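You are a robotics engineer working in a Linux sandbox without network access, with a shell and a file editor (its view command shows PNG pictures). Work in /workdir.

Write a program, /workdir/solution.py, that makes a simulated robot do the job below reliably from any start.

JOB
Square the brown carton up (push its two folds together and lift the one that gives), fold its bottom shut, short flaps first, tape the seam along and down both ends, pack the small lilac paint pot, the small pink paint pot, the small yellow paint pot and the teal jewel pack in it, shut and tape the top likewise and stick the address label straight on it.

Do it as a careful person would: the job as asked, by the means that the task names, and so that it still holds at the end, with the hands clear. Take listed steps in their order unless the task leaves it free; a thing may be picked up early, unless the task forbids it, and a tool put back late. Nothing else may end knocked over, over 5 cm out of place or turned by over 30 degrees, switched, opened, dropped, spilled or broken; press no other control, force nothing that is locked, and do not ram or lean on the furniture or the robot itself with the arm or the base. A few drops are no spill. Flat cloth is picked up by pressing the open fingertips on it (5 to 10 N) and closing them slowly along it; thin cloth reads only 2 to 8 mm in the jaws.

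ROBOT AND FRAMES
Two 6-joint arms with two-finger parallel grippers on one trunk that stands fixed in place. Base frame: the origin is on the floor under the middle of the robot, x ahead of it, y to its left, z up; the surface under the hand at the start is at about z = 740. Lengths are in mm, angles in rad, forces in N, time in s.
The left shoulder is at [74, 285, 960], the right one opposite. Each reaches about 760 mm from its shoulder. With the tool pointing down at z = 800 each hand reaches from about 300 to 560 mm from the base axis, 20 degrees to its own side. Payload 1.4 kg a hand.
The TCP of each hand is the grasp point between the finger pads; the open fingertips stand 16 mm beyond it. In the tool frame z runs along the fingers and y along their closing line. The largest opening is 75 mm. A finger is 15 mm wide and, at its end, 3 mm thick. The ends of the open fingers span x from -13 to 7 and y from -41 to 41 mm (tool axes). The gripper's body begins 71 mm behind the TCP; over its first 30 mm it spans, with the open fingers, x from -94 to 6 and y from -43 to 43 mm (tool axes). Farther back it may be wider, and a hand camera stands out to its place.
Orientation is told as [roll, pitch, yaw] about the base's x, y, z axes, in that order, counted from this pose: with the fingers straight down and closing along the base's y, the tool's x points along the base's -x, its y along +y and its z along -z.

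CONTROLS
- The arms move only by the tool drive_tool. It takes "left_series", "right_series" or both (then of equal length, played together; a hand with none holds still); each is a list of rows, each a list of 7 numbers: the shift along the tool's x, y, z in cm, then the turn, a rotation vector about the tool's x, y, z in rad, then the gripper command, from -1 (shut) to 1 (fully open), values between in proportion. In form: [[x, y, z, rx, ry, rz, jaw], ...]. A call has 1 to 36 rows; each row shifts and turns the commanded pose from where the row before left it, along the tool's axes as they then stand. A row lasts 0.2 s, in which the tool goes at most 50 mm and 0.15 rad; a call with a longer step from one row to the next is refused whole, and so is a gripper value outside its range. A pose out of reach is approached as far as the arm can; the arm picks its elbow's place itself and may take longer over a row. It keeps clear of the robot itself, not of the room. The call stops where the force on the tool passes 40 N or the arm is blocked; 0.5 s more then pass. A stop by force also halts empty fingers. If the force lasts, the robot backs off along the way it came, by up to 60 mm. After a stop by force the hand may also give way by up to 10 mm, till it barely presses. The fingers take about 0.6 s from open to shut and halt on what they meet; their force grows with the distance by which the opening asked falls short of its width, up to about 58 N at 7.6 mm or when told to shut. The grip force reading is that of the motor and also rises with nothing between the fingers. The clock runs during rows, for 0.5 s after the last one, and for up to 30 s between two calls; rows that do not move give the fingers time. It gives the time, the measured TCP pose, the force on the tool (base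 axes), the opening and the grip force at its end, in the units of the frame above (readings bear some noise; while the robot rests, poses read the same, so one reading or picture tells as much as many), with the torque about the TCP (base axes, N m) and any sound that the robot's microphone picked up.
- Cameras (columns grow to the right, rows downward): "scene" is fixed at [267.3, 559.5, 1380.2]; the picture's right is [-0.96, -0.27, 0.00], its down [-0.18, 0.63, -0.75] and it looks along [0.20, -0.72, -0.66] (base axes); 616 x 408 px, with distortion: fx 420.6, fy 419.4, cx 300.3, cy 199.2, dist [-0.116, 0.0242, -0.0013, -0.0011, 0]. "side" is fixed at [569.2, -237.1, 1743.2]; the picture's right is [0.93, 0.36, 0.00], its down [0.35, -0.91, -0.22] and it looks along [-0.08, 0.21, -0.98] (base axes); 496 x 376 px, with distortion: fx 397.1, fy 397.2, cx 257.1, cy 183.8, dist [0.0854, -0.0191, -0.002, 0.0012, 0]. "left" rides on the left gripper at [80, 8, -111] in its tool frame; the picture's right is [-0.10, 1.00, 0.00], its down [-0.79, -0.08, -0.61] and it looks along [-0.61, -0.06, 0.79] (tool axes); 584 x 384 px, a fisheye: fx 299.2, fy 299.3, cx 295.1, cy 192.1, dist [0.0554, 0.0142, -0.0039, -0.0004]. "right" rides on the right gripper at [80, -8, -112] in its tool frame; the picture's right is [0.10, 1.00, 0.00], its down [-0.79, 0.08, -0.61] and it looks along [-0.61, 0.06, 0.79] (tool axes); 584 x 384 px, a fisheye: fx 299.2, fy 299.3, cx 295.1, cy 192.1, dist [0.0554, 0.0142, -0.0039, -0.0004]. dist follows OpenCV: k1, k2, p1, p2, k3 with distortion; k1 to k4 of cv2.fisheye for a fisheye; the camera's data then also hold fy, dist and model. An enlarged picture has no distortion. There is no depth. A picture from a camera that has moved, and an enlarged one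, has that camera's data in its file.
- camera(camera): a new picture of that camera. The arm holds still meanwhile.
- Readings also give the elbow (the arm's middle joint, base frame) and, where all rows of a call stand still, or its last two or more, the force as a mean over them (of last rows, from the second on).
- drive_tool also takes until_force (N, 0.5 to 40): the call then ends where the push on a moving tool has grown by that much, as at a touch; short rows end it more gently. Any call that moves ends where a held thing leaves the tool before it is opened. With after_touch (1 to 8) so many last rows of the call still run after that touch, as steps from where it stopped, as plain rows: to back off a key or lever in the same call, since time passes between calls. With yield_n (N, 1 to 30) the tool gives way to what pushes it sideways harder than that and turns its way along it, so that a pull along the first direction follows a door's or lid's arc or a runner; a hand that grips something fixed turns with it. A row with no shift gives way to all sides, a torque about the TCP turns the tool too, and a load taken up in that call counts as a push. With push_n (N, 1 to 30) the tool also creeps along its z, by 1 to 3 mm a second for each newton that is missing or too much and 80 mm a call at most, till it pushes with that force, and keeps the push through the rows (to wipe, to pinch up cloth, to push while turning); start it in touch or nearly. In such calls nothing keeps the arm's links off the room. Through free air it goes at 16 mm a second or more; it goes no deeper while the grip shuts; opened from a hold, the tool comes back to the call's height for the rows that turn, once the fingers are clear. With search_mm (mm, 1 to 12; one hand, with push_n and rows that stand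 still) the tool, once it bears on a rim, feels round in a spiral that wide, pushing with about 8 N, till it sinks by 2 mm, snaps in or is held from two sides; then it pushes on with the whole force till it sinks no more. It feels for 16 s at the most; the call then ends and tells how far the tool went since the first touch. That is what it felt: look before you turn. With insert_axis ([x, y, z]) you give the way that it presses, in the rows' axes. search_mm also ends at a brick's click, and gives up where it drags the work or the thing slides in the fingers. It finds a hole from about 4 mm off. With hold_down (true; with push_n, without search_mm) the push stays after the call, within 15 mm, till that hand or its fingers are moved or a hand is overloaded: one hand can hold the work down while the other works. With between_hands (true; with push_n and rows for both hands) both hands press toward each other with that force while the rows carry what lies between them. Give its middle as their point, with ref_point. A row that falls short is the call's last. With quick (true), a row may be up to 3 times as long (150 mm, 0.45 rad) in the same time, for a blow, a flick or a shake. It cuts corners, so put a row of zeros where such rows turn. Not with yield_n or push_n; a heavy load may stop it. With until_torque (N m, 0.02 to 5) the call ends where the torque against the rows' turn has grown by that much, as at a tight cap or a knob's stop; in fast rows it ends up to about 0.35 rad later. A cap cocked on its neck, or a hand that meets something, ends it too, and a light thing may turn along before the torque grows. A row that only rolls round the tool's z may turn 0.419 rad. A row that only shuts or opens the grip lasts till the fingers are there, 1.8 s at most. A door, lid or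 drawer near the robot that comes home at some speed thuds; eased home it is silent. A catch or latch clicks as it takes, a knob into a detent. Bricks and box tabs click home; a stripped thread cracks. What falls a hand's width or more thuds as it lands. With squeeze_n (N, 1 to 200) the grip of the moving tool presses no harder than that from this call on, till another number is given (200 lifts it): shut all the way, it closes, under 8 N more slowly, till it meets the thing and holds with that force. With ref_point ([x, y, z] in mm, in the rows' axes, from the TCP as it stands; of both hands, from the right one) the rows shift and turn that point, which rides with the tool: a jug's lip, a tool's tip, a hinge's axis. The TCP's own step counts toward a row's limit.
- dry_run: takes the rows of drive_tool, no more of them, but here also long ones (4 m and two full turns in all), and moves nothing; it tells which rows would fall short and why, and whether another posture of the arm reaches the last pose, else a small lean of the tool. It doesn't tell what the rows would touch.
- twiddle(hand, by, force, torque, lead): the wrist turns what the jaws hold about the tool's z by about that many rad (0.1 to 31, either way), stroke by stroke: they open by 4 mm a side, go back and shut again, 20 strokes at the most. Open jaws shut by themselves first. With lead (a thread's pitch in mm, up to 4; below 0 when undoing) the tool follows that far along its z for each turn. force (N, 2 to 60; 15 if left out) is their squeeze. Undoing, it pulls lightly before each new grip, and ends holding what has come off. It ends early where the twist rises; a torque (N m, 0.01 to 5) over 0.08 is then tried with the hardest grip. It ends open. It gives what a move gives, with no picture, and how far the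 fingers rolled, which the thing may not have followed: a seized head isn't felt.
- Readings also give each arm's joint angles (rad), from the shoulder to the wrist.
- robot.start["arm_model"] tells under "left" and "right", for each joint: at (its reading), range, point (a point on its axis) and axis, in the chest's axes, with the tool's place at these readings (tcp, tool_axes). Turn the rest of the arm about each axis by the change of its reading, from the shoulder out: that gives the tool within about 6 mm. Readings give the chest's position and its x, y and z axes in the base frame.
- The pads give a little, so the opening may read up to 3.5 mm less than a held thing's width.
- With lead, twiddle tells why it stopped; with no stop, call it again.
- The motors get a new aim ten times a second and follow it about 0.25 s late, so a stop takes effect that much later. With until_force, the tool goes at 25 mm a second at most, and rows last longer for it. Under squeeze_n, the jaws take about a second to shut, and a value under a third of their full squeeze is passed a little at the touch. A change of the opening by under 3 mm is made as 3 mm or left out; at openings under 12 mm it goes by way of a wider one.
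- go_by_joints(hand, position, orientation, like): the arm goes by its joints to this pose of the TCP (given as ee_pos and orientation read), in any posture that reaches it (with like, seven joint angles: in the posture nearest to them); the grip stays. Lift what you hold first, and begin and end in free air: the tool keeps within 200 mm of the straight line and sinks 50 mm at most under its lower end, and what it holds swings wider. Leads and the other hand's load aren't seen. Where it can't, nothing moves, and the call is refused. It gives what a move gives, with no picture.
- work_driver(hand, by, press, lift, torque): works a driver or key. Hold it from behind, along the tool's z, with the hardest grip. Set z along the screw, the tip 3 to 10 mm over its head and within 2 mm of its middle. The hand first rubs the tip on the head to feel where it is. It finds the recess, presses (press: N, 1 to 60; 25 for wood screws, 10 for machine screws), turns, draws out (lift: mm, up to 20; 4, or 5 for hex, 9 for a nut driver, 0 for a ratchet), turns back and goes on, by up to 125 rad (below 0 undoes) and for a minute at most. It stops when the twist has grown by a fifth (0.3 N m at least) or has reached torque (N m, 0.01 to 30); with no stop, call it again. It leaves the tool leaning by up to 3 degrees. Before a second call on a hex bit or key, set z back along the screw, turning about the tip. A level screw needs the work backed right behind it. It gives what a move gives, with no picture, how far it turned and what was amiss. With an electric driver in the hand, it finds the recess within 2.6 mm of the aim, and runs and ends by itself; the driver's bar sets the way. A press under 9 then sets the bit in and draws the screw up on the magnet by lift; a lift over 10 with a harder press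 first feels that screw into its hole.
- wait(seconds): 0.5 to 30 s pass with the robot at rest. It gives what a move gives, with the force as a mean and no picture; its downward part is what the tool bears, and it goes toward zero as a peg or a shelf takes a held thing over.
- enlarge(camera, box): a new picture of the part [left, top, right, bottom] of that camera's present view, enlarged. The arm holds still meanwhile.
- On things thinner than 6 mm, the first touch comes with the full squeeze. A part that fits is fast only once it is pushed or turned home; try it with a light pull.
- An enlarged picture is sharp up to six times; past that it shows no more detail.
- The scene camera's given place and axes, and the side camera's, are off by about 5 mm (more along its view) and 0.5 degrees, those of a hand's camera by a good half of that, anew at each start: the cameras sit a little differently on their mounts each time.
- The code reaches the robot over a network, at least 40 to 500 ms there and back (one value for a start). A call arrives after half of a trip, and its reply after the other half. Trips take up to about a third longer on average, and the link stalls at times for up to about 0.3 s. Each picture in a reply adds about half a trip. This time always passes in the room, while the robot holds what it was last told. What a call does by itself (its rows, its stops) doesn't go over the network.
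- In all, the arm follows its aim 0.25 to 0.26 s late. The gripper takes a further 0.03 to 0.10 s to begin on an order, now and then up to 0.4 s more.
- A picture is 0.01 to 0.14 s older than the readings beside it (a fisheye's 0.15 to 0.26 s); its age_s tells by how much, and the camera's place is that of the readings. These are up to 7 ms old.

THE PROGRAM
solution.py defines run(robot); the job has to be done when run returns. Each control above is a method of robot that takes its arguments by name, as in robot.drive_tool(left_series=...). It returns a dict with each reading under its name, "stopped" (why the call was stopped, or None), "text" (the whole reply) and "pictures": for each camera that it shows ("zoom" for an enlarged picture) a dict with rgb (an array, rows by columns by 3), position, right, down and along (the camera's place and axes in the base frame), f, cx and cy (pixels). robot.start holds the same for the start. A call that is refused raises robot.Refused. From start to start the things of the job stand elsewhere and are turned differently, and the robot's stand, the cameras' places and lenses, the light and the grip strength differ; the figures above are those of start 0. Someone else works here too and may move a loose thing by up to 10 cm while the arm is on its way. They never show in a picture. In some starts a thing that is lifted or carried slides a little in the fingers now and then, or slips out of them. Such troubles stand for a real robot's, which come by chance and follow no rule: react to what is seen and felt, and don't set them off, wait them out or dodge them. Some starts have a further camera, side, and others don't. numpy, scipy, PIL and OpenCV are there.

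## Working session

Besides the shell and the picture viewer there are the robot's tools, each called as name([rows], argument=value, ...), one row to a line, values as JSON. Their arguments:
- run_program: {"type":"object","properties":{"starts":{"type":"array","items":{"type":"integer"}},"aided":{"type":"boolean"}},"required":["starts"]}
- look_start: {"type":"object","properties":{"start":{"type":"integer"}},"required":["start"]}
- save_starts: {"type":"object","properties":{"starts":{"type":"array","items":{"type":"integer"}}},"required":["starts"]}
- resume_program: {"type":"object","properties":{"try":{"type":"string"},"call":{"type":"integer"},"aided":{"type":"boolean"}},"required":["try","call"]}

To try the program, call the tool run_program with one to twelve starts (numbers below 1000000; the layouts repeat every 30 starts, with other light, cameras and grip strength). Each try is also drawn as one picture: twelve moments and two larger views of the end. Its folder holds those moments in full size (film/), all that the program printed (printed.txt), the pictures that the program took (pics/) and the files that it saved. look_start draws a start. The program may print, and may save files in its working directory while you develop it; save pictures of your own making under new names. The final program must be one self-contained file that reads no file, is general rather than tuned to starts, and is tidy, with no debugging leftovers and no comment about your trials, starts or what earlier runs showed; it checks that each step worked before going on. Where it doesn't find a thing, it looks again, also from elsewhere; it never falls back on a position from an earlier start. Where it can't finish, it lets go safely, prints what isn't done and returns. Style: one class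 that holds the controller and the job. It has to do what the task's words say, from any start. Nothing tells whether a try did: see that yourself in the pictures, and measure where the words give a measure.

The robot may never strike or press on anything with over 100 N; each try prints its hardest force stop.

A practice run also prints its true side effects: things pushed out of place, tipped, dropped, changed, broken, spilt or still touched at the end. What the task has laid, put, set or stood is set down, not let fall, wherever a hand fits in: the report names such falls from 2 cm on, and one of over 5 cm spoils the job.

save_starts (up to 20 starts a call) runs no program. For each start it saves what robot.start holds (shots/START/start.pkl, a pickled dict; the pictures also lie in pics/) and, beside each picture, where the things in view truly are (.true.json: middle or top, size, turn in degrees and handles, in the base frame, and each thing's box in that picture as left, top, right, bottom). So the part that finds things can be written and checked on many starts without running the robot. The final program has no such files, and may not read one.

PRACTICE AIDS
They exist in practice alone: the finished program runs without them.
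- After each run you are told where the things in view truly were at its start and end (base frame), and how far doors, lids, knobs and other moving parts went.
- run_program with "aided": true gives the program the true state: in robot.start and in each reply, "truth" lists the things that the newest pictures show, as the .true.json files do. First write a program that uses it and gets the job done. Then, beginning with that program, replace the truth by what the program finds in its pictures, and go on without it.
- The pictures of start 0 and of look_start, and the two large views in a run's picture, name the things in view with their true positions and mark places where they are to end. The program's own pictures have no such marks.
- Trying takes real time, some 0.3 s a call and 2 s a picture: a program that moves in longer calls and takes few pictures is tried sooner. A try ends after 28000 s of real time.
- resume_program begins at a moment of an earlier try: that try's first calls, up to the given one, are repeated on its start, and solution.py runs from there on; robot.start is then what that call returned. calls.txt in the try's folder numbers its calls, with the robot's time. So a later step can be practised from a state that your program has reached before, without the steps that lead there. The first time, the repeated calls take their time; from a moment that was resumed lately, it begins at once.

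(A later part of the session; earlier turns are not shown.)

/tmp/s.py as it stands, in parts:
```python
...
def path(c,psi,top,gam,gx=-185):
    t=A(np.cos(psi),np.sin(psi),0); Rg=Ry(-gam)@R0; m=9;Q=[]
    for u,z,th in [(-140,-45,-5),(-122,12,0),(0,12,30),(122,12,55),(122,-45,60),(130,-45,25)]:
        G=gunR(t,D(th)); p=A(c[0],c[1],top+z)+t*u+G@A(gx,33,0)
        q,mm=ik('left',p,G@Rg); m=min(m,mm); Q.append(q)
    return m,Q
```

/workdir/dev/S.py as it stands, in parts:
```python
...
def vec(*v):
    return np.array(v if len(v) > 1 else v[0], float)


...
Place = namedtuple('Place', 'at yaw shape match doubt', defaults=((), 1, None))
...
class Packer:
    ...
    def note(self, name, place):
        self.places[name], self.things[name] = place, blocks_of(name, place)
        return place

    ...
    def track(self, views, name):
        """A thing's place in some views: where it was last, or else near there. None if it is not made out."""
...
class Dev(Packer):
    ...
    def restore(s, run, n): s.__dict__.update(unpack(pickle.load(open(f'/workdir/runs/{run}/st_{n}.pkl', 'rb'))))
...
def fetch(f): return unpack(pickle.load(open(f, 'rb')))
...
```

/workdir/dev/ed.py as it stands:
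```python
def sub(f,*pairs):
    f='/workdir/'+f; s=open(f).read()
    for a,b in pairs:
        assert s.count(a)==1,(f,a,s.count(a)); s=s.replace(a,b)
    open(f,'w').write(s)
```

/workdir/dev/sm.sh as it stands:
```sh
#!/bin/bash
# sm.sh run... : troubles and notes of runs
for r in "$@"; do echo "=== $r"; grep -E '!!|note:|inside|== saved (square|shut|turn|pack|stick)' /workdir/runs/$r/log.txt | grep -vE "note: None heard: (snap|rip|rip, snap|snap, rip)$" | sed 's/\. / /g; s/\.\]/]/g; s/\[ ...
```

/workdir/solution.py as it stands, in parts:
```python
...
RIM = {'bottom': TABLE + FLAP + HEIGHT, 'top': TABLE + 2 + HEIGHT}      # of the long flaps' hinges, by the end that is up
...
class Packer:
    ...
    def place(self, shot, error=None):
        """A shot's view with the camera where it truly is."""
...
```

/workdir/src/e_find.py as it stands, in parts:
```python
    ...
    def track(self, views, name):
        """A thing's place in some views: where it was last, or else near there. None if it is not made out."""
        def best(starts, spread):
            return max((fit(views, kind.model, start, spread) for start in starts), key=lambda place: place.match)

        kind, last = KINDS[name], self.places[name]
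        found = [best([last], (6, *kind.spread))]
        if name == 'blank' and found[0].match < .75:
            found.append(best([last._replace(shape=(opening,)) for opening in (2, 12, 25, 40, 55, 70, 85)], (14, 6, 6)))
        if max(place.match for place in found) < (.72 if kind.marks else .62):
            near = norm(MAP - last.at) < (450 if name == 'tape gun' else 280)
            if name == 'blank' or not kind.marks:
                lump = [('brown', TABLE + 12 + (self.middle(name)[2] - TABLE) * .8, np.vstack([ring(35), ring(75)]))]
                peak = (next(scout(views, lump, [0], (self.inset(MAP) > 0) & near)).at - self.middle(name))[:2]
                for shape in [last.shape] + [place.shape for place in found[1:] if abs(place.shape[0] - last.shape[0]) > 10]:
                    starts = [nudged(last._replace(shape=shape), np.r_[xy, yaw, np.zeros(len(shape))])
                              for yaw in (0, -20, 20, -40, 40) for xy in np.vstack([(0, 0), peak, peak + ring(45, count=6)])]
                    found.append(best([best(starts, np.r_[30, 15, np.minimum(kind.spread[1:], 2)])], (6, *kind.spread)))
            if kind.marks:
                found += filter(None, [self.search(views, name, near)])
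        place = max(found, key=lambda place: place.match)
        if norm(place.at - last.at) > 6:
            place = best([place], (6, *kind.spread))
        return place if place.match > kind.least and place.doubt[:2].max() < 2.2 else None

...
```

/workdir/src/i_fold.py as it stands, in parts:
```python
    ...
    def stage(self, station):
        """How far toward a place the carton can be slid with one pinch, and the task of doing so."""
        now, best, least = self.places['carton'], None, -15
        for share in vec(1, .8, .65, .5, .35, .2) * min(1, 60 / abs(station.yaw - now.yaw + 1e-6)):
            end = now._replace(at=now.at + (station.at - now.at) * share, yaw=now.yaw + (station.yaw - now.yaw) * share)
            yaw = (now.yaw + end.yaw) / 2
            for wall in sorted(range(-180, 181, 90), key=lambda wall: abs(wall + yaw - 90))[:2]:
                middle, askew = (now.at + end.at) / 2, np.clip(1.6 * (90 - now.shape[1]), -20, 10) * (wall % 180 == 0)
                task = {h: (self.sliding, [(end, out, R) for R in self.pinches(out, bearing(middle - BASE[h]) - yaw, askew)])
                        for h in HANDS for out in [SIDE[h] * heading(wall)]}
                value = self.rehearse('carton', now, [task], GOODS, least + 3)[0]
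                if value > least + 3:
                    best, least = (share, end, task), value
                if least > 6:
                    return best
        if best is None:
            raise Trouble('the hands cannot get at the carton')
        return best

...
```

```bash
cd /workdir; grep -n "KINDS" -A22 src/b_see.py | head -70; grep -n "def fit" -A62 src/b_see.py; ls runs/128_start168/views | tail -30
```

```text
226:KINDS = {f'{colour} pot': Kind([(colour, 778, ring(10)), ('white', 778, ring(20))], [0],
227-                               lambda colour=colour: [(colour, flat(ring(16, count=20), 778.5))], (.01,),
228-                               lambda: [((-21, -21, TABLE), (21, 21, 778))]) for colour in ('lilac', 'pink', 'yellow')}
229:KINDS['jewel pack'] = Kind(
230-    [('teal', 766, lattice((-31, 31), (-18, 0, 18))), ('teal', 750, lattice((-28, 0, 28), (-15, 15)))], range(0, 180, 10),
231-    lambda: [('teal', slab(-35, 35, -22.5, 22.5, TABLE, 766))], (8,), lambda: [((-35, -23, TABLE), (35, 23, 766))], .38)
232:KINDS['label'] = Kind(
233-    [('white', 815, lattice((-52, -25, 0, 25, 52), (-33, 33))),
234-     ('dark', 815, np.vstack([lattice((-15, 20, 55), (-48, 48)), lattice([70], (-30, 0, 30))]))], range(-60, 80, 6),
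235-    lambda: [('white', flat([(-58, -38.5), (58, -38.5), (58, 38.5), (-58, 38.5)], 815.5))], (4,),
236-    lambda: [((-36, -60, TABLE), (88, 60, 815)), ((-57, -38, 813), (0, 38, 816))], .28)
237:KINDS['tape gun'] = Kind(
238-    [('red', 795, ring(24, -105, 60)), ('red', 772, lattice(range(-285, -170, 20), (28, 38)))], range(-40, 130, 4),
239-    lambda: [('red', flat(ring(37, -105, 60, 20), 794)), ('red', slab(-293, -164.5, 23.5, 43.5, 752, 786))], (4,),
240-    lambda: [((-295, 22, TABLE), (-160, 44, 786)), ((-160, 5, TABLE), (-50, 114, 798)), ((-60, -13, TABLE), (13, 50, 795))])
241:KINDS['blank'] = Kind(
242-    [('brown', 748, lattice(range(-248, 110, 43), (-114, 0, 114))),
243-     ('green', TABLE, np.vstack([lattice(range(-248, 110, 43), (-140, 140)), lattice((-275, 125), range(-100, 101, 40))]))],
244-    range(30, 210, 4), lying_carton, (4, 3), lying_blocks)
245:KINDS['carton'] = Kind(None, None, standing_carton, (5, .01, 3, 8, 8, 8, 8), standing_blocks)
246:KINDS['upended carton'] = Kind(None, None, lambda: [('brown', slab(-100, 78, -78.5, 78.5, TABLE, 967))], (5,),
247-                               lambda: [((-102, -80, TABLE), (80, 80, 968))])
248:KINDS['card'] = Kind(
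249-    [('white', 755, lattice([7], range(-200, 201, 40))), ('white', 960, lattice([150], range(-200, 201, 40))),
250-     ('green', TABLE, np.vstack([lattice([-12], range(-200, 201, 40)), lattice((0, 20), (-228, 228))]))], range(-40, 90, 3),
251-    lambda: [('white', vec([[(0, -213, 746), (168, -213, 983), (168, 213, 983), (0, 213, 746)]]))], (4,),
252-    lambda: [((x - 2, -214, TABLE), (175, 214, TABLE + 6 + (x + 28) * 1.41)) for x in range(0, 168, 28)], .2)
253-
254-
255-def blocks_of(name, place):
256:    return [block(place.at, turn('z', place.yaw), *box) for box in KINDS[name].blocks(*place.shape)]
257-
258-
259-HANDLE, ROLLER = vec(-197, 33, 765), vec(0, 0, 769)      # in the frame of the lying gun
260-GUN_GRIP = HANDLE - 5 * UP, aim(180, -1)                 # the left hand's pose on it, once it has sagged
261-GUN_TILTS = 5, 15, 25, -5, 35, -15
262-FLOOR = TABLE + 2 * BOARD + .5
263-
264-
265-def held_gun(pitch, rise):
266:    return [(colour, (faces - HANDLE) @ turn('y', pitch).T + HANDLE + rise * UP) for colour, faces in KINDS['tape gun'].model()]
267-
268-
269-def cargo_of(name, place, pose):
270-    """Points all round a thing, in the axes of the tool that holds it."""
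271-    points = shell(blocks_of(name, place))
272-    return np.c_[(points[:, :3] - pose[0]) @ pose[1], points[:, 3]]
273-
274-
275-def gun_cargo(p, R):
276-    return cargo_of('tape gun', Place(STILL, 0), (p, R))
277-
278-
279-def hold_of(name, place, pose):
280-    """The middle of a thing's foot and points all round it, in the axes of the tool that holds it."""
281-    return (place.at + TABLE * UP - pose[0]) @ pose[1], cargo_of(name, place, pose)
282-
283-
284-def bottom_is_up(views, place):
285-    """Whether the standing carton shows the orange tape along its upper face."""
286-    for view in views:
287-        blues = []
288-        for lane in ((-6, 0, 6), (-60, -48, 48, 60)):
147:def fit(views, model, place, spread, reach=None):
148-    """Refine a place by laying the model's silhouettes on the pictures' edges.
149-
150-    model(*shape) gives (colour, faces) pairs in the thing's frame; spread is how far x and y, the yaw and each
151-    number of the shape may be off.
152-    """
153-    spread, moved = vec(spread[0], *spread), 0
154-    for share in (1, 1, .7, .5, .35, .25, 0, 0):
155-        own, _, offsets, _, match = edge_terms(views, model, place, max(3, (reach or 1.5 * spread[0]) * share))
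156-        doubt = np.linalg.inv(own.T @ own + np.diag(spread ** -2))
157-        step = doubt @ (own.T @ offsets - moved / spread ** 2)
158-        place, moved = nudged(place, step), moved + step
159-    return place._replace(match=match, doubt=np.sqrt(np.diag(doubt)))
160-
161-
162-def ring(radius, x=0, y=0, count=12):
163-    angles = np.arange(count) * 2 * math.pi / count
164-    return np.c_[x + radius * np.cos(angles), y + radius * np.sin(angles)]
165-
166-
167-def lattice(xs, ys):
168-    return vec(list(itertools.product(xs, ys)))
169-
170-
171-def flat(points, z):
172-    return np.c_[points, np.full(len(points), z)][None]
173-
174-
175-def slab(x0, x1, y0, y1, low, high):
176-    """The faces of a box."""
177-    plan = [(x0, y0), (x1, y0), (x1, y1), (x0, y1)]
178-    sides = [[(*a, low), (*b, low), (*b, high), (*a, high)] for a, b in zip(plan, plan[1:] + plan[:1])]
179-    return np.vstack([flat(plan, high), sides])
180-
181-
182-LENGTH, WIDTH, HEIGHT, FLAP, BOARD = 220, 150, 101, 76, 3.5      # the carton's inside, and its flaps
183-RIM = {'bottom': TABLE + FLAP + HEIGHT, 'top': TABLE + 2 + HEIGHT}      # of the long flaps' hinges, by the end that is up
184-BOTTOM_UP, UPRIGHT = (RIM['bottom'], 90, 90, 90, 90, 90), (RIM['top'], 90, 0, 0, 0, 0)      # shapes, with the bottom shut
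185-
186-
187-def walls(opening):
188-    """For each wall of the carton's cross-section, a long one first: its ends and its outward normal."""
189-    along, across = vec(LENGTH, 0, 0), WIDTH * heading(180 - opening)
190-    corners = -along / 2 + vec([0 * along, along, along + across, across])
191-    return [(a, b, np.cross(unit(b - a), UP)) for a, b in zip(corners, np.roll(corners, -1, 0))]
192-
193-
194-def lying_carton(opening):
195-    """x runs from the middle of the wall that it lies on toward the fold that stays down."""
196-    depth = (HEIGHT / 2 + FLAP) * UP
197-    faces = vec([vec([a - depth, b - depth, b + depth, a + depth]) + out * BOARD for a, b, out in walls(opening)])
198-    return [('brown', faces[..., [0, 2, 1]] + UP * (TABLE + BOARD + .8))]
199-
200-
201-def standing_carton(rim, opening, *flaps):
202-    """The flaps at the upper end, in the order: right, far, left, near, as seen along x."""
203-    faces = []
204-    for k, ((a, b, out), angle) in enumerate(zip(walls(opening), flaps)):
205-        hinge, slot = UP * (rim - 4 * (k % 2)), unit(b - a) * 2
206-        tip = hinge + FLAP * (UP * math.cos(deg(angle)) - out * math.sin(deg(angle)))
207-        faces += [vec([a + UP * TABLE, b + UP * TABLE, b + hinge, a + hinge]) + out * BOARD,
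208-                  vec([a + slot + hinge, b - slot + hinge, b - slot + tip, a + slot + tip]) + out * BOARD * .7]
209-    return [('brown', vec(faces) - WIDTH / 2 * heading(180 - opening))]
252_scene.pkl
253_side.pkl
254_left.pkl
255_right.pkl
258_scene.pkl
259_side.pkl
260_left.pkl
261_right.pkl
267_scene.pkl
268_side.pkl
269_left.pkl
270_right.pkl
273_scene.pkl
274_side.pkl
275_left.pkl
276_right.pkl
279_scene.pkl
280_side.pkl
281_left.pkl
282_right.pkl
285_scene.pkl
286_side.pkl
287_left.pkl
288_right.pkl
291_scene.pkl
292_side.pkl
293_left.pkl
294_right.pkl
299_scene.pkl
300_side.pkl
```

```bash
cd /workdir; ls runs/128_start168/views | tr '\n' ' ' | cut -c1-1800; echo; grep -n "def fetch" -A16 -r dev/*.py | grep -v "^dev/S.py" | head -40; cat build.sh
```

```text
032_scene.pkl 033_side.pkl 034_right.pkl 036_scene.pkl 037_side.pkl 038_right.pkl 054_scene.pkl 055_side.pkl 056_left.pkl 057_right.pkl 059_scene.pkl 060_side.pkl 061_left.pkl 062_right.pkl 079_scene.pkl 080_side.pkl 081_left.pkl 082_right.pkl 089_scene.pkl 090_side.pkl 091_left.pkl 092_right.pkl 095_scene.pkl 096_side.pkl 097_left.pkl 098_right.pkl 112_scene.pkl 113_side.pkl 114_left.pkl 115_right.pkl 118_scene.pkl 119_side.pkl 120_left.pkl 121_right.pkl 143_scene.pkl 144_side.pkl 145_left.pkl 146_right.pkl 149_scene.pkl 150_side.pkl 151_left.pkl 152_right.pkl 159_scene.pkl 160_side.pkl 161_left.pkl 162_right.pkl 169_scene.pkl 170_side.pkl 171_left.pkl 172_right.pkl 175_scene.pkl 176_side.pkl 177_left.pkl 178_right.pkl 188_scene.pkl 189_side.pkl 190_left.pkl 191_right.pkl 194_scene.pkl 195_side.pkl 196_left.pkl 197_right.pkl 207_scene.pkl 208_side.pkl 209_left.pkl 210_right.pkl 213_scene.pkl 214_side.pkl 215_left.pkl 216_right.pkl 219_scene.pkl 220_side.pkl 221_left.pkl 222_right.pkl 225_scene.pkl 226_side.pkl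 227_left.pkl 228_right.pkl 234_scene.pkl 235_side.pkl 236_left.pkl 237_right.pkl 240_scene.pkl 241_side.pkl 242_left.pkl 243_right.pkl 246_scene.pkl 247_side.pkl 248_left.pkl 249_right.pkl 252_scene.pkl 253_side.pkl 254_left.pkl 255_right.pkl 258_scene.pkl 259_side.pkl 260_left.pkl 261_right.pkl 267_scene.pkl 268_side.pkl 269_left.pkl 270_right.pkl 273_scene.pkl 274_side.pkl 275_left.pkl 276_right.pkl 279_scene.pkl 280_side.pkl 281_left.pkl 282_right.pkl 285_scene.pkl 286_side.pkl 287_left.pkl 288_right.pkl 291_scene.pkl 292_side.pkl 293_left.pkl 294_right.pkl 299_scene.pkl 300_side.pkl 

--
--
dev/tail.py:47:def fetch(f): return unpack(pickle.load(open(f, 'rb')))
dev/tail.py-48-def resume(robot, run=None, n=0):
dev/tail.py-49-    s = Dev.__new__(Dev); s.robot = robot; s.reply = robot.start
dev/tail.py-50-    s.contact = dict.fromkeys(HANDS, 10 * UP); s.cargo = dict.fromkeys(HANDS); s.things = {}; s.adrift = set()
dev/tail.py-51-    if run: s.restore(run, n); return s
dev/tail.py-52-    shots, s.mount, s.T, s.fixed = fetch('/workdir/runs/040_start24/shots.pkl'); s.error, s.clear = fetch('/workdir/v/err24.pkl')
dev/tail.py-53-    s.command, s.bias, s.load, s.n = {}, {}, dict.fromkeys(HANDS), n; s.goal = {h: Way(jaw=robot.start[h + '_width']) for h in HANDS}
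dev/tail.py-54-    for h in HANDS:
dev/tail.py-55-        s.call('go_by_joints', hand=h, position=s.reply[h + '_ee_pos'], orientation=s.reply[h + '_orientation'])
dev/tail.py-56-    for h in HANDS: s.adopt(h)
dev/tail.py-57-    return s
dev/tail.py-58-def zoom(s, name, P, w=80):
dev/tail.py-59-    v = s.__dict__.setdefault('fx', {}).get(name) if name in s.fixed else None
dev/tail.py-60-    if v is None: v = s.fx[name] = s.look(name)
dev/tail.py-61-    hh, ww = v.rgb.shape[:2]; u, t = project(v, P); u = np.clip(u, w, ww - w); t = np.clip(t, w * hh / ww, hh - w * hh / ww)
dev/tail.py-62-    return s.call('enlarge', camera=name, box=[int(u - w), int(t - w * hh / ww), int(u + w), int(t + w * hh / ww)])['pictures']['zoom']
dev/tail.py-63-def boxT(s):
#!/bin/bash
# build.sh [experiment.py] : solution.py = src/* (+ dev tail + experiment); dev/S.py = importable copy
cd /workdir
cat src/[a-y]_*.py dev/tail.py > dev/S.py
if [ -n "$1" ]; then cat dev/S.py "$1" > solution.py; else cat src/[a-z]_*.py > solution.py; fi
python3 -m py_compile solution.py
```

```bash
cd /workdir; bash dev/sm.sh 128_start168 2>/dev/null | tail -40 | cut -c1-220
```

```text
=== 128_start168
square up 172 t 318.4; 
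!! TROUBLE shut and tape the bottom Trouble('the carton is not to be seen') [('close', 2411), ('fold_shorts', 2005), ('set_up', 1959), ('position', 1706), ('bring', 1947)
!! TROUBLE shut and tape the bottom Trouble('the carton is not to be seen') [('close', 2411), ('fold_shorts', 2006), ('approach', 1465), ('inspect', 1321), ('locate', 131
!! TROUBLE shut and tape the bottom Trouble('the carton is not to be seen') [('close', 2411), ('fold_shorts', 2006), ('approach', 1465), ('inspect', 1321), ('locate', 131
```

```bash
cd /workdir; cp -r src v/src_128; python3 - <<'E'
import sys; sys.path.insert(0,'dev')
from ed import sub
sub('src/i_fold.py',("np.clip(1.6 * (90 - now.shape[1]), -20, 10)","np.clip(1.6 * (90 - now.shape[1]), -20, 0)"))
sub('src/e_find.py',("""                for shape in [last.shape] + [place.shape for place in found[1:] if abs(place.shape[0] - last.shape[0]) > 10]:
""","""                shapes = [last.shape] + [place.shape for place in found[1:] if abs(place.shape[0] - last.shape[0]) > 10]
                if name == 'carton' and last.shape[0] == RIM['bottom'] and last.shape[3] < 45:
                    shapes += [(last.shape[0], opening, *last.shape[2:]) for opening in (78, 100, 114)]
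                for shape in shapes:
"""))
E
./build.sh; cp v/final_121.py solution.py; sed -n 1,46p dev/tail.py | cut -c1-260
```

```text
# ================================================================ DEV ONLY
import pickle, re, sys, os, time, traceback
np.set_printoptions(precision=1, suppress=True, linewidth=170)
LOG = open('log.txt', 'a')
def log(*a): print(*a, file=LOG, flush=True)
class Dev(Packer):
    n = 0; T = {}; verbose = False
    def call(s, control, **k):
        r = super().call(control, **k); s.n += 1
        s.T = dict(s.T, **{t['name']: t for t in r.get('truth', [])}); s.fresh = {t['name']: t for t in r.get('truth', [])}
        if 'left_ee_pos' in r:
            notes = [l for l in r['text'].split('\n') if l.strip() and not re.match(r'(t:|left_|right_|chest|left joints|right joints|pictures|hardest|stops so)', l)]
            if (notes or r['stopped']) and not (len(notes) == 1 and 'rip' in notes[0]): log(f'#{s.n} note:', repr(r['stopped']), *notes)
        return r
    def move(s, left=None, right=None, **k):
        st = super().move(left, right, **k)
        if s.verbose: s.report(*[h for h, w in zip(HANDS, (left, right)) if w is not None])
        return st
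    def look(s, name):
        v = super().look(name); os.makedirs('views', exist_ok=True); keep(f'views/{s.n:03d}_{name}', (v, s.fresh)); return v
    def report(s, *hands):
        for h in hands:
            p, R = s.pose(h); log(f'#{s.n}', h[0], 'at', p, 'err', p - s.goal[h].p, 'rot', np.degrees(rot_vector(R @ s.goal[h].R.T)), 'F', vec(s.reply.get(h + '_mean force', s.reply[h + '_ft_force'])), 'w', s.width(h))
    def save(s, name=''):
        d = {k: v for k, v in s.__dict__.items() if k not in ('robot', 'reply', 'spy', 'move')}
        pickle.dump(pack(d), open(f'st_{s.n}.pkl', 'wb')); log('== saved', name, 'at call', s.n, 't', s.reply['t'])
    def restore(s, run, n): s.__dict__.update(unpack(pickle.load(open(f'/workdir/runs/{run}/st_{n}.pkl', 'rb'))))
    def bl(s, *a):
        T = getattr(s, 'fresh', {}); o = ''
        for n, t in sorted(T.items(), key=lambda x: x[0].split()[::-1]):
            if 'now' in t and abs(t['now']) > 1.5 and not (n.endswith('wall') and abs(t['now'] - 90) < 3): o += ' ' + ''.join(w[0] for w in n.split()[2:]).rstrip('f') + '=%d' % t['now']
        t = T.get('brown carton inside'); c = T.get('brown carton')
        log(f'#{s.n}', *a, 'T:', o, t and (t['top'], t['yaw']), c and c.get('tilt'))
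def pack(x):
    if isinstance(x, tuple) and hasattr(x, '_fields'): return ('__nt__', type(x).__name__, [pack(v) for v in x])
    if isinstance(x, dict): return {k: pack(v) for k, v in x.items()}
    if isinstance(x, (list, tuple)): return type(x)(pack(v) for v in x)
    return x
def unpack(x):
    if isinstance(x, tuple) and len(x) == 3 and isinstance(x[0], str) and x[0] == '__nt__': return globals()[x[1]](*[unpack(v) for v in x[2]])
    if isinstance(x, dict): return {k: unpack(v) for k, v in x.items()}
    if isinstance(x, (list, tuple)): return type(x)(unpack(v) for v in x)
    return x
def keep(name, x): pickle.dump(pack(x), open(name + '.pkl', 'wb'))
```

```bash
cd /workdir/v; ls ../runs/128_start168/*.pkl; cat > tr168.py <<'E'
import sys, time; sys.path.insert(0,'../dev')
from S import *
import glob
s = Dev.__new__(Dev)
f=sorted(glob.glob('/workdir/runs/128_start168/st_*.pkl'),key=lambda f:int(f.split('_')[-1][:-4]))
s.restore('128_start168', int(f[-1].split('_')[-1][:-4]))
print(f[-1], s.places.get('carton'))
for ns in ((207,208,209,210),(213,214,215,216),(219,220,221,222)):
    vs=[fetch(glob.glob(f'/workdir/runs/128_start168/views/{n:03d}_*.pkl')[0]) for n in ns]
    views=[v for v,t in vs]
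    s.note('carton', Place(vec(450,0,0), 90, (RIM['bottom'],81,0,0,0,0)))
    t0=time.process_time(); p=s.track(views,'carton'); print(ns, p, time.process_time()-t0)
    T=vs[0][1]; print({k:(t.get('now'),t.get('top'),t.get('yaw')) for k,t in T.items() if 'carton' in k and ('wall' in k or 'inside' in k)})
E
OMP_NUM_THREADS=1 python3 tr168.py
```

```text
../runs/128_start168/shots.pkl
../runs/128_start168/st_172.pkl
../runs/128_start168/st_30.pkl
/workdir/runs/128_start168/st_172.pkl Place(at=array([523.6, -44. ,   0. ]), yaw=np.float64(89.99271677592101), shape=array([917. ,  80.8,  -0.5,  -0.3,   1.7,  -0.2]), match=np.float64(0.9078014184397163), doubt=array([0.5, 0.6, 0.3, 0. , 0.4, 0.9, 1.2, 1.1, 0.9]))
(207, 208, 209, 210) Place(at=array([521.8, -42.8,   0. ]), yaw=np.float64(104.87604196135096), shape=array([917. , 112.5,   0.3,  -1.3,   1.7,  -0.5]), match=np.float64(0.7935943060498221), doubt=array([0.4, 0.6, 0.2, 0. , 0.4, 0.7, 0.8, 0.7, 0.9])) 11.719701866
{'brown carton inside': (None, [519.0, -14.0, 911.0], -76.0), 'brown carton left wall': (67.4, None, None), 'brown carton right wall': (67.4, None, None)}
(213, 214, 215, 216) Place(at=array([520.3, -43.1,   0. ]), yaw=np.float64(104.56776889979463), shape=array([917. , 112.3,  -0.7,  -0.9,   1.1,   0.2]), match=np.float64(0.8761329305135952), doubt=array([0.5, 0.6, 0.3, 0. , 0.4, 0.7, 0.9, 0.8, 0.8])) 11.910664283
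{'brown carton inside': (None, [519.0, -14.0, 911.0], -76.0), 'brown carton left wall': (67.4, None, None), 'brown carton right wall': (67.4, None, None), 'brown carton back wall': (112.6, None, None)}
(219, 220, 221, 222) Place(at=array([520.9, -42.6,   0. ]), yaw=np.float64(104.89894070251388), shape=array([917. , 112.6,  -0.2,  -0.7,   0.9,  -0.4]), match=np.float64(0.8637770897832817), doubt=array([0.5, 0.6, 0.3, 0. , 0.4, 0.7, 0.9, 0.9, 0.9])) 12.039071
{'brown carton inside': (None, [519.0, -14.0, 911.0], -76.0), 'brown carton left wall': (67.4, None, None), 'brown carton right wall': (67.4, None, None)}
```

```bash
cd /workdir; cat dev/tu.py | head -40; python3 dev/tu.py 2>&1 | tail -60 | cut -c1-200
```

```text
import glob,re,sys
import numpy as np
for f in sorted(glob.glob('/workdir/runs/1[0-9][0-9]_start*/log.txt')):
    L=open(f).read().split('\n')
    for i,l in enumerate(L):
        if l.endswith('> tip_up'):
            seg=[]
            for m in L[i+1:i+40]:
                if re.search(r't\d+ >+ (?!inspect)',m) or m.startswith('!!') or m.startswith('=='): break
                seg.append(m)
            saw=[re.search(r'saw (\w+) \((.*?)\) \[(.*?)\]',m) for m in seg if ' saw ' in m]
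            if not saw: continue
            yaw=float(saw[0].group(2).split()[2][:-1]); c,s=np.cos(np.radians(yaw)),np.sin(np.radians(yaw))
            G=np.array([[c,s,0],[-s,c,0],[0,0,1]])
            o=''
            for m in seg:
                k=re.search(r'leg ([23]) l err \[(.*?)\] F \[(.*?)\].* r err \[(.*?)\] F \[(.*?)\]',m)
                if k:
                    v=[G@np.array(x.split(),float) for x in k.groups()[1:]]
                    o+=' |L%3.0f%3.0f%3.0f R%3.0f%3.0f%3.0f'%(*v[0],*v[2])
            T=[re.search(r'lw=(\d+)',m) for m in seg if 'T:' in m]
            T=' '.join(t.group(1) if t else '..' for t in T)
            print(f.split('/')[-2].replace('_start','/').ljust(8),saw[0].group(2).ljust(12),saw[0].group(3).strip(' .'),o,'T',T,'->',saw[-1].group(1)[:1],' '.join(saw[-1].group(3).replace('.','').split()[:2]))
119/129  383 -36 85°  93  |L  0  0  1 R -3 -5  1 |L -1 -5  4 R -3 -4  3 T .. .. .. .. .. .. .. -> c 917 89
119/130  446 51 117°  92  |L -3 -3  3 R -3  4 -5 |L-11  5  7 R 16  4  5 T .. .. .. .. .. .. .. .. -> b 81
119/130  491 89 114°  80  |L -1 -3  5 R  0  3 -5 |L-15  6  8 R 20  5  7 T .. .. .. .. .. .. .. -> b 81
119/130  548 126 108° 78  |L -5 -7  8 R -3  2 -2 |L-17  7  6 R 28 10  8 T .. .. .. .. .. .. .. -> b 77
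119/130  440 10 110°  92  |L -2  1  3 R -2  2 -2 |L -3 -3  7 R -2 -3 11 T .. .. .. .. .. .. .. -> c 917 101
119/131  356 -26 101° 93  |L -2 -3  2 R -2  7 -2 |L-12  2  6 R 14  8  4 T .. .. .. .. .. .. .. -> b 77
119/131  327 20 112°  77  |L  0  0  0 R  0  0  0 |L-11 -1  9 R 17  7  6 T .. .. .. .. .. .. .. -> b 78
119/131  318 88 107°  53  |L  8 12  7 R -5-27 31 |L -7  2  4 R 12  8  4 T .. .. .. .. .. .. .. .. -> b 89
119/131  463 129 99°  89  |L -0 -1  0 R  0  0  2 |L -1 -4  1 R  1 -3  6 T .. .. .. .. .. .. .. -> c 917 94
119/132  411 84 97°   93  |L  1  3 -2 R -0 -1  2 |L -0 -3  5 R -1 -6  9 T .. .. .. .. .. .. .. -> c 917 87
119/133  402 14 93°   93  |L  1 -2  1 R  0  0  1 |L -0 -4  5 R -0 -8  7 T .. .. .. .. .. .. .. -> c 917 88
119/134  426 108 101° 93  |L  2 -0  0 R  1  3  2 |L -1 -6  5 R -2 -5  9 T .. .. .. .. .. .. .. -> c 917 88
119/136  448 10 79°   93  |L  1  1 -2 R -1  1  1 |L  2 -3  5 R -0-10  9 T .. .. .. .. .. .. .. -> c 917 88
119/137  375 -23 81°  93  |L  2  4 -3 R -1  2  1 |L  1 -6  6 R -2 -3  6 T .. .. .. .. .. .. .. -> c 917 81
125/45   425 262 96°  93  |L  1  1 -1 R -4 -2  1 |L-20 14  9 R 16 14 10 T .. .. .. 50 74 74 74 -> b 74
125/75   426 215 119° 97  |L  1  8 -4 R -1  5 -7 |L-12  7  8 R 25  6  3 T 96 96 .. 51 74 74 74 -> b 90
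125/75   433 286 117° 75  |L -1  7 -4 R -1 -7  4 |L-20 12  7 R 30  7  7 T 74 74 74 77 47 78 78 -> b 74
126/135  417 259 106° 94  |L  2  5 -3 R -3 -4  2 |L-16 11  4 R 22 11  8 T .. .. .. 60 75 75 -> b 94
126/150  387 29 82°   93  |L  3  2 -3 R  1 -1  3 |L  1 -1  2 R -1 -2  4 T .. .. 95 97 97 97 97 -> c 917 82
126/151  402 -12 83°  93  |L  2 -5  1 R -2 -1  1 |L  1 -3  1 R -0 -7  5 T .. .. .. .. .. .. .. -> c 917 90
126/152  365 -73 74°  93  |L  0  0  0 R -4  3 -1 |L  3 -2  4 R -1 -3  8 T .. .. .. .. .. .. .. -> c 917 88
126/153  490 -27 80°  93  |L -0  1 -2 R -2 -0  2 |L  1 -1  5 R -0  1  4 T .. .. 93 94 94 94 94 -> c 917 87
126/154  412 95 117°  94  |L -0 -1  1 R  0  4 -5 |L -7  2  3 R 16  9  6 T .. .. 87 63 76 76 76 -> b 77
126/154  444 171 117° 74  |L  0 -1  0 R  1 -3  0 |L-12  6  3 R 18 10  6 T 76 76 77 61 75 75 75 -> b 75
126/154  500 229 111° 93  |L  0  6 -3 R  3 -2  5 |L -4  1  4 R -1 -2 18 T .. .. 93 .. .. .. .. -> c 917 92
126/155  433 32 90°   93  |L  0  0  1 R -3  1  0 |L  1 -4  4 R -1 -5  8 T .. .. .. .. .. .. .. -> c 917 88
126/156  440 130 115° 88  |L -2 -2  3 R -1  4 -5 |L-12  5  4 R 12  4  5 T .. .. 80 63 77 77 77 -> b 77
126/156  484 223 120° 52  T 52 -> b 52
126/156  461 110 110° 90  |L -2 -2  3 R -1 -1 -3 |L-14  6  4 R 16  6  6 T .. .. 84 60 76 76 76 -> b 76
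126/156  507 189 115° 59  T 58 56 -> b 56
126/156  455 108 113° 90  T .. .. -> b 90
126/157  373 53 102°  93  |L -0 -1  0 R  0  7 -3 |L -2 -2  2 R -1 -4 12 T .. .. .. 79 79 79 79 -> c 917 100
126/158  411 3 101°   94  |L  1 -2  2 R -3  3  0 |L -1 -6  5 R -2 -7  7 T .. .. .. 82 82 82 82 -> c 917 97
126/159  409 -30 89°  93  |L  2 -1  1 R -1  1  1 |L  0 -8  7 R -2 -5  6 T .. .. .. .. .. .. .. -> c 917 87
126/75   418 258 107° 93  |L  3  2 -4 R -2 -6  3 |L -1  7  0 R -4 -4  3 T .. .. 93 82 82 82 81 -> b 81
126/75   352 229 103° 83  |L  1  4 -1 R -6 -3  0 |L -3  2  4 R -7 -5  2 T 81 81 80 81 80 80 80 -> c 917 99
127/100  452 39 120°  93  |L -1  0  1 R -1 -4  1 |L -3 -3  2 R -1 -0  3 T .. .. .. .. .. .. .. -> c 917 88
127/108  433 -89 107° 93  |L  1 -0  1 R -3  2 -2 |L  1 -0  1 R -3  4 -1 |L  1  1  0 R  2  0  0 |L -9  4  6 R 16  5  8 T .. .. .. .. .. .. .. .. 106 117 .. .. .. -> b 95
127/108  510 -102 116° 94  |L -1 -3  4 R -3  1 -5 |L  2 -2  3 R -2  2 -1 |L  0  3 -2 R  5  4 -2 |L -1 -2  4 R -4  3 -7 |L -1 -2  4 R  1  2  6 T .. .. 76 76 76 83 84 84 108 .. .. .. 103 99 99 99 -> c 9
127/112  382 -20 85°  93  |L  4 -2 -1 R -1 -1  0 |L  3 -6  3 R -1 -6  5 T .. .. 95 95 94 94 94 -> c 917 86
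127/130  451 26 119°  95  |L -3 -2  4 R -2  1 -2 |L -1 -2  3 R -2  1 -2 |L -2  1  0 R  7  4  1 |L -8  3  3 R 18  4  7 T .. .. 84 82 82 82 82 82 108 116 .. .. .. -> b 95
127/130  513 45 114°  93  |L -2 -2  4 R -0 -1 -1 |L -3 -1  2 R  0  0  4 |L  1 -3  4 R  2  1 -2 |L -2 -1  6 R  0  0  5 T .. .. 85 84 84 100 .. .. .. .. .. .. .. -> c 917 90
127/131  355 -30 103° 93  |L -1 -2  2 R -2  6 -3 |L  0  0  1 R -1  0 -1 |L -2  0  1 R  3  2  2 |L -2 -3  3 R -2  7 -2 |L -4  2  2 R -0 -2  5 T .. .. 86 84 84 85 84 84 104 .. .. 93 96 94 94 94 -> c 917
127/154  411 100 116° 93  |L  1 -0  1 R -0  2 -3 |L  1 -0  2 R -1  3  0 |L -2 -1  3 R -1 -0  8 T .. .. .. .. .. .. .. .. .. .. -> c 917 89
127/156  415 102 88°  93  |L  1  8 -4 R  1 -1  4 |L -2 -8 13 R -2 -4  5 T .. .. .. 98 94 94 94 -> c 917 86
127/157  382 56 104°  93  |L  0  2 -3 R  1  4  0 |L -2  1  0 R -0 -5  8 T .. .. .. .. .. .. .. -> c 917 87
127/27   399 -0 76°   93  |L  3  4 -4 R  3 -2  5 |L-15  6  3 R 12  6  7 T .. .. 99 99 99 99 99 -> c 917 81
128/160  462 1 111°   94  |L -0 -3  1 R -0  4 -4 |L -0 -3  4 R -1  1  4 T .. .. .. .. .. .. .. -> c 917 88
128/161  380 -18 76°  93  |L -0  1  0 R -1 -1  2 |L  3 -2  0 R  2 -4  7 T .. .. .. .. .. .. .. -> c 917 92
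128/162  409 84 106°  93  |L  2  5 -1 R  1  2 -1 |L -2 -7  7 R -2 -6  7 T .. .. .. .. .. .. .. -> c 917 91
128/164  415 103 105° 93  |L  1  1 -1 R  0  1  0 |L -2 -1  5 R -3 -3  6 T .. .. .. .. .. .. .. -> c 917 88
128/168  430 -91 108° 93  |L  4  1 -2 R  3  2  0 |L-15 10 13 R 24  6  7 T .. .. 98 98 98 98 98 -> c 917 81
128/171  411 104 114° 86  |L  2  5 -1 R -1  3 -1 |L  0  1  0 R -0 -1  1 |L  3 -1 -1 R -0 -1  1 |L -3  3  0 R  0  0  0 T 86 86 86 85 85 100 .. .. .. 106 99 99 99 -> c 917 81
128/172  381 -22 84°  94  |L  3 -3  0 R -1  1  1 |L  3 -7  4 R -0 -9  9 T .. .. .. .. .. .. .. -> c 917 89
128/177  400 3 74°    94  |L  5  2 -3 R  2 -6  5 |L  1 -4  4 R -1 -1  2 T .. .. 98 99 98 98 98 -> c 917 81
128/183  475 -21 86°  93  |L  0 -4  3 R -3 -3  1 |L  1 -4  3 R -1 -1  5 T .. .. .. 84 84 84 84 -> c 917 95
128/184  407 99 118°  94  |L  3 -1 -1 R  0  2 -3 |L  1  0  0 R -2  1 -2 |L  2  2 -2 R  0  0 -1 |L -2  0  0 R 13  5  7 T .. .. .. .. .. .. .. .. 97 111 .. .. .. -> b 93
128/184  462 104 110° 94  |L  3 -0 -1 R  0 -2  2 |L -2 -2  3 R -3  1  0 T .. .. 93 99 98 98 98 -> c 917 82
128/186  441 118 118° 93  |L  2 -3  0 R  0  4 -3 |L -2  0  1 R -2 -2  4 T .. .. .. .. .. .. .. -> c 917 89
128/187  385 62 100°  92  |L  0  1  1 R -1 -5  3 |L -3 -4  3 R -2 -2  0 T .. .. .. .. .. .. .. -> c 917 88
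```

```bash
cd /workdir; cat x/e4.py; ls x; grep -l "resume(" x/*.py | tail -3; grep -n "" runs/128_start168/log.txt | sed -n '/saved square up/,$p' | head -40 | cut -c1-250
```

```text
class Over(BaseException): pass
def capped(s, control, f=Dev.call, **k):
    if s.reply['t'] > 800: raise Over
    return f(s, control, **k)
Dev.call = capped
def _track(s, views, name):
    p = Packer.track(s, views, name)
    if sys._getframe(1).f_code.co_name == 'tip_up': log('    pinched', p and '%.1f m%.2f' % (p.shape[0], p.match))
    return p
Dev.track = _track
def _shorts(s, f=Dev.fold_shorts):
    f(s); raise Over
Dev.fold_shorts = _shorts
def run(robot):
    s = Dev(robot); spying(s); s.verbose = False
    try: carry_on(s)
    except Over: print('stopped at', s.reply['t'])
cal.py
e1.py
e2.py
e3.py
e4.py
e5.py
e6.py
e7.py
e8.py
exp2.py
exp7.py
flip1.py
flip2.py
flip3.py
gun1.py
gun2.py
gun3.py
gun4.py
gunlib.py
j_tape_old.py
lab0.py
lab1.py
lab2.py
long.py
long2.py
probe.py
probe2.py
probe3.py
t1.py
t2.py
t3.py
t4.py
t5.py
t6.py
t7.py
t8.py
t9.py
tape1.py
tape2.py
tape3.py
tp.py
walls.py
x/tape1.py
x/tape2.py
x/tape3.py
96:== saved square up at call 172 t 318.4
97:#172 t318 > close bottom
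98:#172 t318 >> fold_shorts
99:#172 t318 >>> choose_station carton (400 -16 90°) 70
100:    station (400 -16 90°) 
101:#172 t318 >>> bring (400 -16 90°)
102:#178   saw carton (522 -43 90°) [917.  81.  -2.  -0.  -0.  -1.] m0.80 err [-3.7 12.4] 0.4°
103:#178 T:  bw=81 lw=98 rw=98 ([526.0, -55.0, 911.0], -90.0) 90
104:#179   leg 1 l err [-3.  0. -0.] F [-2.  1.  2.] w0 r err [-4. -1.  2.] F [ 0. -1.  2.] w0 
105:#180 T:  bw=81 lw=98 rw=98 ([526.0, -55.0, 911.0], -90.0) 90
106:#182   leg 2 l err [ 4. -1.  4.] F [-5.  7.  3.] w0 r err [-1. -0. -4.] F [ 2. -6.  2.] w0 
107:#183 T:  bw=80 lw=99 rw=99 ([539.0, -56.0, 911.0], -97.0) 90
108:#184   leg 3 l err [ -8. -15.   8.] F [ 3. -1. -3.] w0 r err [-7. 16.  5.] F [ 4. -1. -3.] w0 
109:#185 T:  lw=98 rw=98 ([549.0, -36.0, 911.0], -112.0) 90
110:#186   leg 4 l err [-2. -1.  0.] F [ 3. -2. -4.] w0 r err [ 3. -1.  0.] F [-2.  1. -2.] w0 
111:#187 T:  lw=98 rw=98 ([549.0, -36.0, 911.0], -112.0) 90
112:#191   saw carton (552 -25 68°) [917.  81.   0.  -1.   1.   1.] m0.84 err [ 3.3 10.9] 0.4°
113:#191 T:  lw=98 rw=98 ([549.0, -36.0, 911.0], -112.0) 90
114:#191 t347 >>> choose_station carton (400 -16 90°) 100
115:    station (400 -16 90°) 
116:#191 t347 >>> bring (400 -16 90°)
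117:#197   saw carton (550 -23 68°) [917.  82.  -2.   1.   1.  -0.] m0.86 err [ 1.1 12.6] 0.3°
118:#197 T:  bw=81 lw=98 rw=98 ([549.0, -36.0, 911.0], -112.0) 90
119:#198   leg 1 l err [ -6.  -1. -10.] F [ 9.  0. -2.] w0 r err [-2. -1.  2.] F [-4. -2.  1.] w0 
120:#199 T:  bw=81 lw=98 rw=98 ([549.0, -36.0, 911.0], -112.0) 90
121:#201   leg 2 l err [4. 2. 1.] F [11.  6. -1.] w0 r err [ 6. -1.  5.] F [-7. -6.  2.] w0 
122:#202 T:  bw=86 lw=93 rw=93 ([554.0, -27.0, 911.0], -111.0) 90
123:#203   leg 3 l err [-10. -16.  15.] F [ 4.  0. -1.] w0 r err [-9. 13.  4.] F [ 3. -0. -2.] w0 
124:#204 T:  lw=67 rw=67 ([519.0, -14.0, 911.0], -76.0) 90
125:#205   leg 4 l err [-4.  0.  2.] F [ 3. -1. -2.] w0 r err [ 2.  1. -0.] F [-1.  1. -3.] w0 
126:#206 T:  lw=67 rw=67 ([519.0, -14.0, 911.0], -76.0) 90
127:!! TROUBLE shut and tape the bottom Trouble('the carton is not to be seen') [('close', 2411), ('fold_shorts', 2005), ('set_up', 1959), ('position', 1706), ('bring', 1947), ('locate', 1315)]
128:#228 t395 > withdraw
129:#231 t405 > close bottom
130:#231 t405 >> fold_shorts
131:#231 t405 >>> choose_station carton (400 -16 90°) 70
132:    station (400 -16 90°) stay
133:#237 t415 >>> inspect carton
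134:!! TROUBLE shut and tape the bottom Trouble('the carton is not to be seen') [('close', 2411), ('fold_shorts', 2006), ('approach', 1465), ('inspect', 1321), ('locate', 1315)]
135:#261 t448 > withdraw
```

```bash
cd /workdir; grep -n "def carry_on" -A22 dev/tail.py | cut -c1-220; cat x/e8.py | head -20; sed -n 170,175p runs/128_start168/calls.txt | cut -c1-150
```

```text
160:def carry_on(s, first=None, last=None):
161-    "first, last: indices into STEPS"
162-    if first is not None: s.done = STEPS[:first]
163-    s.stop_after = None if last is None else STEPS[last]; s.work()
164-def spying(s):
165-    def spy():
166-        f = [x.name for x in traceback.extract_stack()]
167-        if not {'take', 'relocate', 'slide_blank'} & set(f): 
168-            s.call('camera', camera='side' if 'side' in s.fixed and {'tape_seam', 'put_in'} & set(f) else 'scene'); s.bl()
169-            if 'put_in' in f and s.packed:
170-                with contextlib.suppress(Exception): inside(s, GOODS, s.fresh)
171-    s.spy = spy
172-def _feel(s):
173-    r = Packer.feel_gun(s); t = s.fresh.get('red tape gun'); (p, R), (g, A) = s.pose('left'), s.gun_grip
174-    log(f'#{s.n}   grip', g, 'turned', np.degrees(rot_vector(A @ aim(180, 0).T)), *(('centre err', (p + R @ A.T @ (vec(-141.5, 50, 769) - g) - vec(t['centre']))) if t else ())); return r
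175-Dev.feel_gun = _feel
176-def inside(s, names=None, T=None):
177-    t = s.T['brown carton inside']; c, y = vec(t['top']), t['yaw']; Y = s.places['carton'].yaw
178-    log('   inside' if T is None else '     now', *[f'{n.split()[0]} {((r[0] - c * (1, 1, 0)) @ turn("z", Y + wrap(y - Y, 180))).round()}' + (' %d°' % wrap(r[1] - y, 180)) * ('jewel' in n) for n in names or s.packed 
179-def _put(s, *a, f=Dev.put_in):
180-    f(s, *a)
181-    if not hasattr(s, 'out'):
182-        with contextlib.suppress(Exception): inside(s)
def run(robot):
    s = again(robot); roller, go = mk(s, -12); c = s.places['carton']; right = lambda k, **o: s.move(right=carried(c, s.barring('right', 73)[k]), **o)
    go((-150, 21, 20), (-142, -62, 20), step=18); s.settle('left')
    go((-126, -62, 20, 6.5), hold=4)
    for z in range(-56, 11, 6): go((-126, z, 20, 6.5), pic=z in (-14, 10))
    go((-127, 4, 20, 1)); go((-125, 14, 16, .5), (-108, 16, 12, .5), step=6, hold=2); go((-106, 12, 10, .5, 4)); go((-104, 12, 10, .5, 10))
    for x in range(-96, -49, 8): go((x, 12, 10, .5, 12))
    right(3, step=15); go((92, 12, 10, .5, 12), step=8); right(4, step=12, hold=1)
    go((102, 12, 42, .5, 10)); go((108, 12, 44, .5, 8)); go((116, 12, 48, .5, 1.5)); go((132, 6, 52), (132, -6, 54), hold=2)
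    go((125, -6, 54, -6.5), hold=2, pic=True)
    for z in range(-12, -80, -6): go((125, z, 56, -6.5))
    for t in (48, 42, 36, 30, 24): go((125 + max(0, 40 - t) * .45, -78, t, -6.5), hold=1, pic=t == 24)
    go((137, -72, 30), (160, -55, 35), (150, 41, 25), step=10); right(5, step=15)
    s.stand_by('right'); s.lay_gun(s.gun_rest); s.inspect('carton'); walls_seen(s)
170 318.6 s camera
171 318.6 s camera
172 318.7 s camera
173 332.3 s drive_tool
174 336.4 s drive_tool
175 336.4 s camera
```

```bash
cd /workdir; grep -n "def again" -A10 dev/tail.py | cut -c1-220; sed -n 148,159p dev/tail.py | cut -c1-220
```

```text
132:def again(robot):
133-    "resume from the newest state saved on this start at this moment"
134-    import glob
135-    start = re.search(r'_start(\d+)', os.getcwd()).group(1)
136-    for f in sorted(glob.glob(f'/workdir/runs/*_start{start}/log.txt'), reverse=True):
137-        for n, t in re.findall(r'== saved .* at call (\d+) t ([\d.]+)', open(f).read()):
138-            if -.15 < robot.start['t'] - float(t) < 6:
139-                s = resume(robot, f.split('/')[-2], int(n)); [s.__dict__.setdefault(k, v) for k, v in dict(station=None, gun_rest=None, held=None, label_skew=None, slips=0, upset=False, adrift=set(), closed={'bottom'
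140-                return s
141-    raise RuntimeError(f'no state at t {robot.start["t"]}')
142-def _persist(s, what, step, tries=3):
    if getattr(s, 'stop_after', None) in getattr(s, 'done', ()): return True
    ok = Packer.persist(s, what, logged, tries); s.depth = 0
    if ok and 'clear' not in what: s.done = [*getattr(s, 'done', ()), what]; s.save(what.split()[0] + ' ' + what.split()[-1])
    return ok
Dev.persist = _persist
def _saving(name):
    f = getattr(Dev, name)
    def g(s, *a, **k):
        r = f(s, *a, **k); d = s.depth; s.save(name); s.depth = d; return r
    setattr(Dev, name, g)
for _n in ('fold_shorts', 'fold_longs'): _saving(_n)
STEPS = ['find the things', 'square the carton up', 'shut and tape the bottom', 'turn the carton over', 'pack the goods', 'shut and tape the top', 'stick the label on', 'put the tape gun back']
```

```bash
cd /workdir; sed -e 's/s = Dev(robot); spying(s); s.verbose = False/s = again(robot); spying(s); s.verbose = False/' x/e4.py > x/e9.py; tail -5 x/e9.py; ./build.sh x/e9.py
```

```text
Dev.fold_shorts = _shorts
def run(robot):
    s = again(robot); spying(s); s.verbose = False
    try: carry_on(s)
    except Over: print('stopped at', s.reply['t'])
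```

resume_program(try="128_start168", call=172, aided=true)

```text
start 168: the program ran to its end; ended at 500 s after 126 calls; force stops 0; side effects: none; picture: runs/129_start168/film.png
truly, at the start (base frame, mm): brown carton middle [509.0, -22.0, 742.0], turned -100.0 degrees; small lilac paint pot middle [370.0, -329.0, 759.0], turned 95.0 degrees; brown carton inside top [465.0, -14.0, 818.0], turned -100.0 degrees; small pink paint pot middle [297.0, -229.0, 759.0], turned -137.0 degrees; small yellow paint pot middle [472.0, -331.0, 759.0], turned 10.0 degrees; teal jewel pack middle [389.0, -432.0, 753.0], turned 148.0 degrees; address label middle [496.0, -452.0, 815.0], turned -97.0 degrees; brown carton front bottom flap middle [421.0, -7.0, 742.0], turned to 0.0 degrees (shut 90.0, open 0.0); brown carton left bottom flap middle [431.0, 27.0, 748.0], turned to 0.0 degrees (shut 90.0, open 0.0); brown carton back bottom flap middle [396.0, -155.0, 751.0], turned to 0.0 degrees (shut 90.0, open 0.0); brown carton left wall middle [515.0, 13.0, 748.0], turned to 2.0 degrees (shut 90.0, open 0.0); brown carton back wall middle [483.0, -170.0, 751.0], turned to 178.0 degrees (shut 90.0, open 0.0); red tape gun middle [481.0, 215.0, 769.0], turned 8.0 degrees; label feeder middle [522.0, -455.0, 777.0], turned -97.0 degrees; brown carton left top flap middle [599.0, -2.0, 748.0], turned to 0.0 degrees (shut 90.0, open 0.0); brown carton front top flap middle [596.0, -37.0, 742.0], turned to 0.0 degrees (shut 90.0, open 0.0)
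truly, at the end (base frame, mm): brown carton middle [473.0, -41.0, 866.0], turned -76.0 degrees; small lilac paint pot middle [305.0, -502.0, 759.0], turned 90.0 degrees; brown carton inside top [548.0, -23.0, 911.0], turned -76.0 degrees; small pink paint pot middle [297.0, -229.0, 759.0], turned -137.0 degrees; small yellow paint pot middle [306.0, -360.0, 759.0], turned 31.0 degrees; teal jewel pack middle [389.0, -432.0, 753.0], turned 148.0 degrees; address label middle [496.0, -452.0, 815.0], turned -97.0 degrees; label feeder middle [522.0, -455.0, 777.0], turned -97.0 degrees; red tape gun middle [481.0, 215.0, 769.0], turned 8.0 degrees; brown carton right bottom flap middle [575.0, -162.0, 951.0], turned to 0.0 degrees (shut 90.0, open 0.0); brown carton front bottom flap middle [474.0, -41.0, 955.0], turned to 0.9 degrees (shut 90.0, open 0.0); brown carton right wall middle [575.0, -162.0, 866.0], turned to 67.0 degrees (shut 90.0, open 0.0)
truly, parts that move: brown carton front bottom flap turns from 90 (shut) to 0 (open) degrees: 0 at the start, 0 to 0.9 on the way, 0.9 at the end; brown carton left bottom flap turns from 90 (shut) to 0 (open) degrees: 0 at the start, 0 to 0 on the way, 0 at the end; brown carton back bottom flap turns from 90 (shut) to 0 (open) degrees: 0 at the start, 0 to 0 on the way, 0 at the end; brown carton left wall turns from 90 (shut) to 0 (open) degrees: 2 at the start, 2 to 135 on the way, 67 at the end; brown carton back wall turns from 90 (shut) to 0 (open) degrees: 178 at the start, 45 to 178 on the way, 113 at the end; brown carton left top flap turns from 90 (shut) to 0 (open) degrees: 0 at the start, 0 to 8.2 on the way, 1.3 at the end; brown carton front top flap turns from 90 (shut) to 0 (open) degrees: 0 at the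 start, 0 to 1.2 on the way, 0.9 at the end; brown carton back top flap turns from 90 (shut) to 0 (open) degrees: 0 at the start, -1.6 to 0 on the way, 0 at the end
Trying to shut and tape the bottom: the carton is not to be seen
Trying to shut and tape the bottom: the carton is not to be seen
Trying to shut and tape the bottom: the carton is not to be seen
Not done: shut and tape the bottom, turn the carton over, pack the goods, shut and tape the top, stick the label on, put the tape gun back
```

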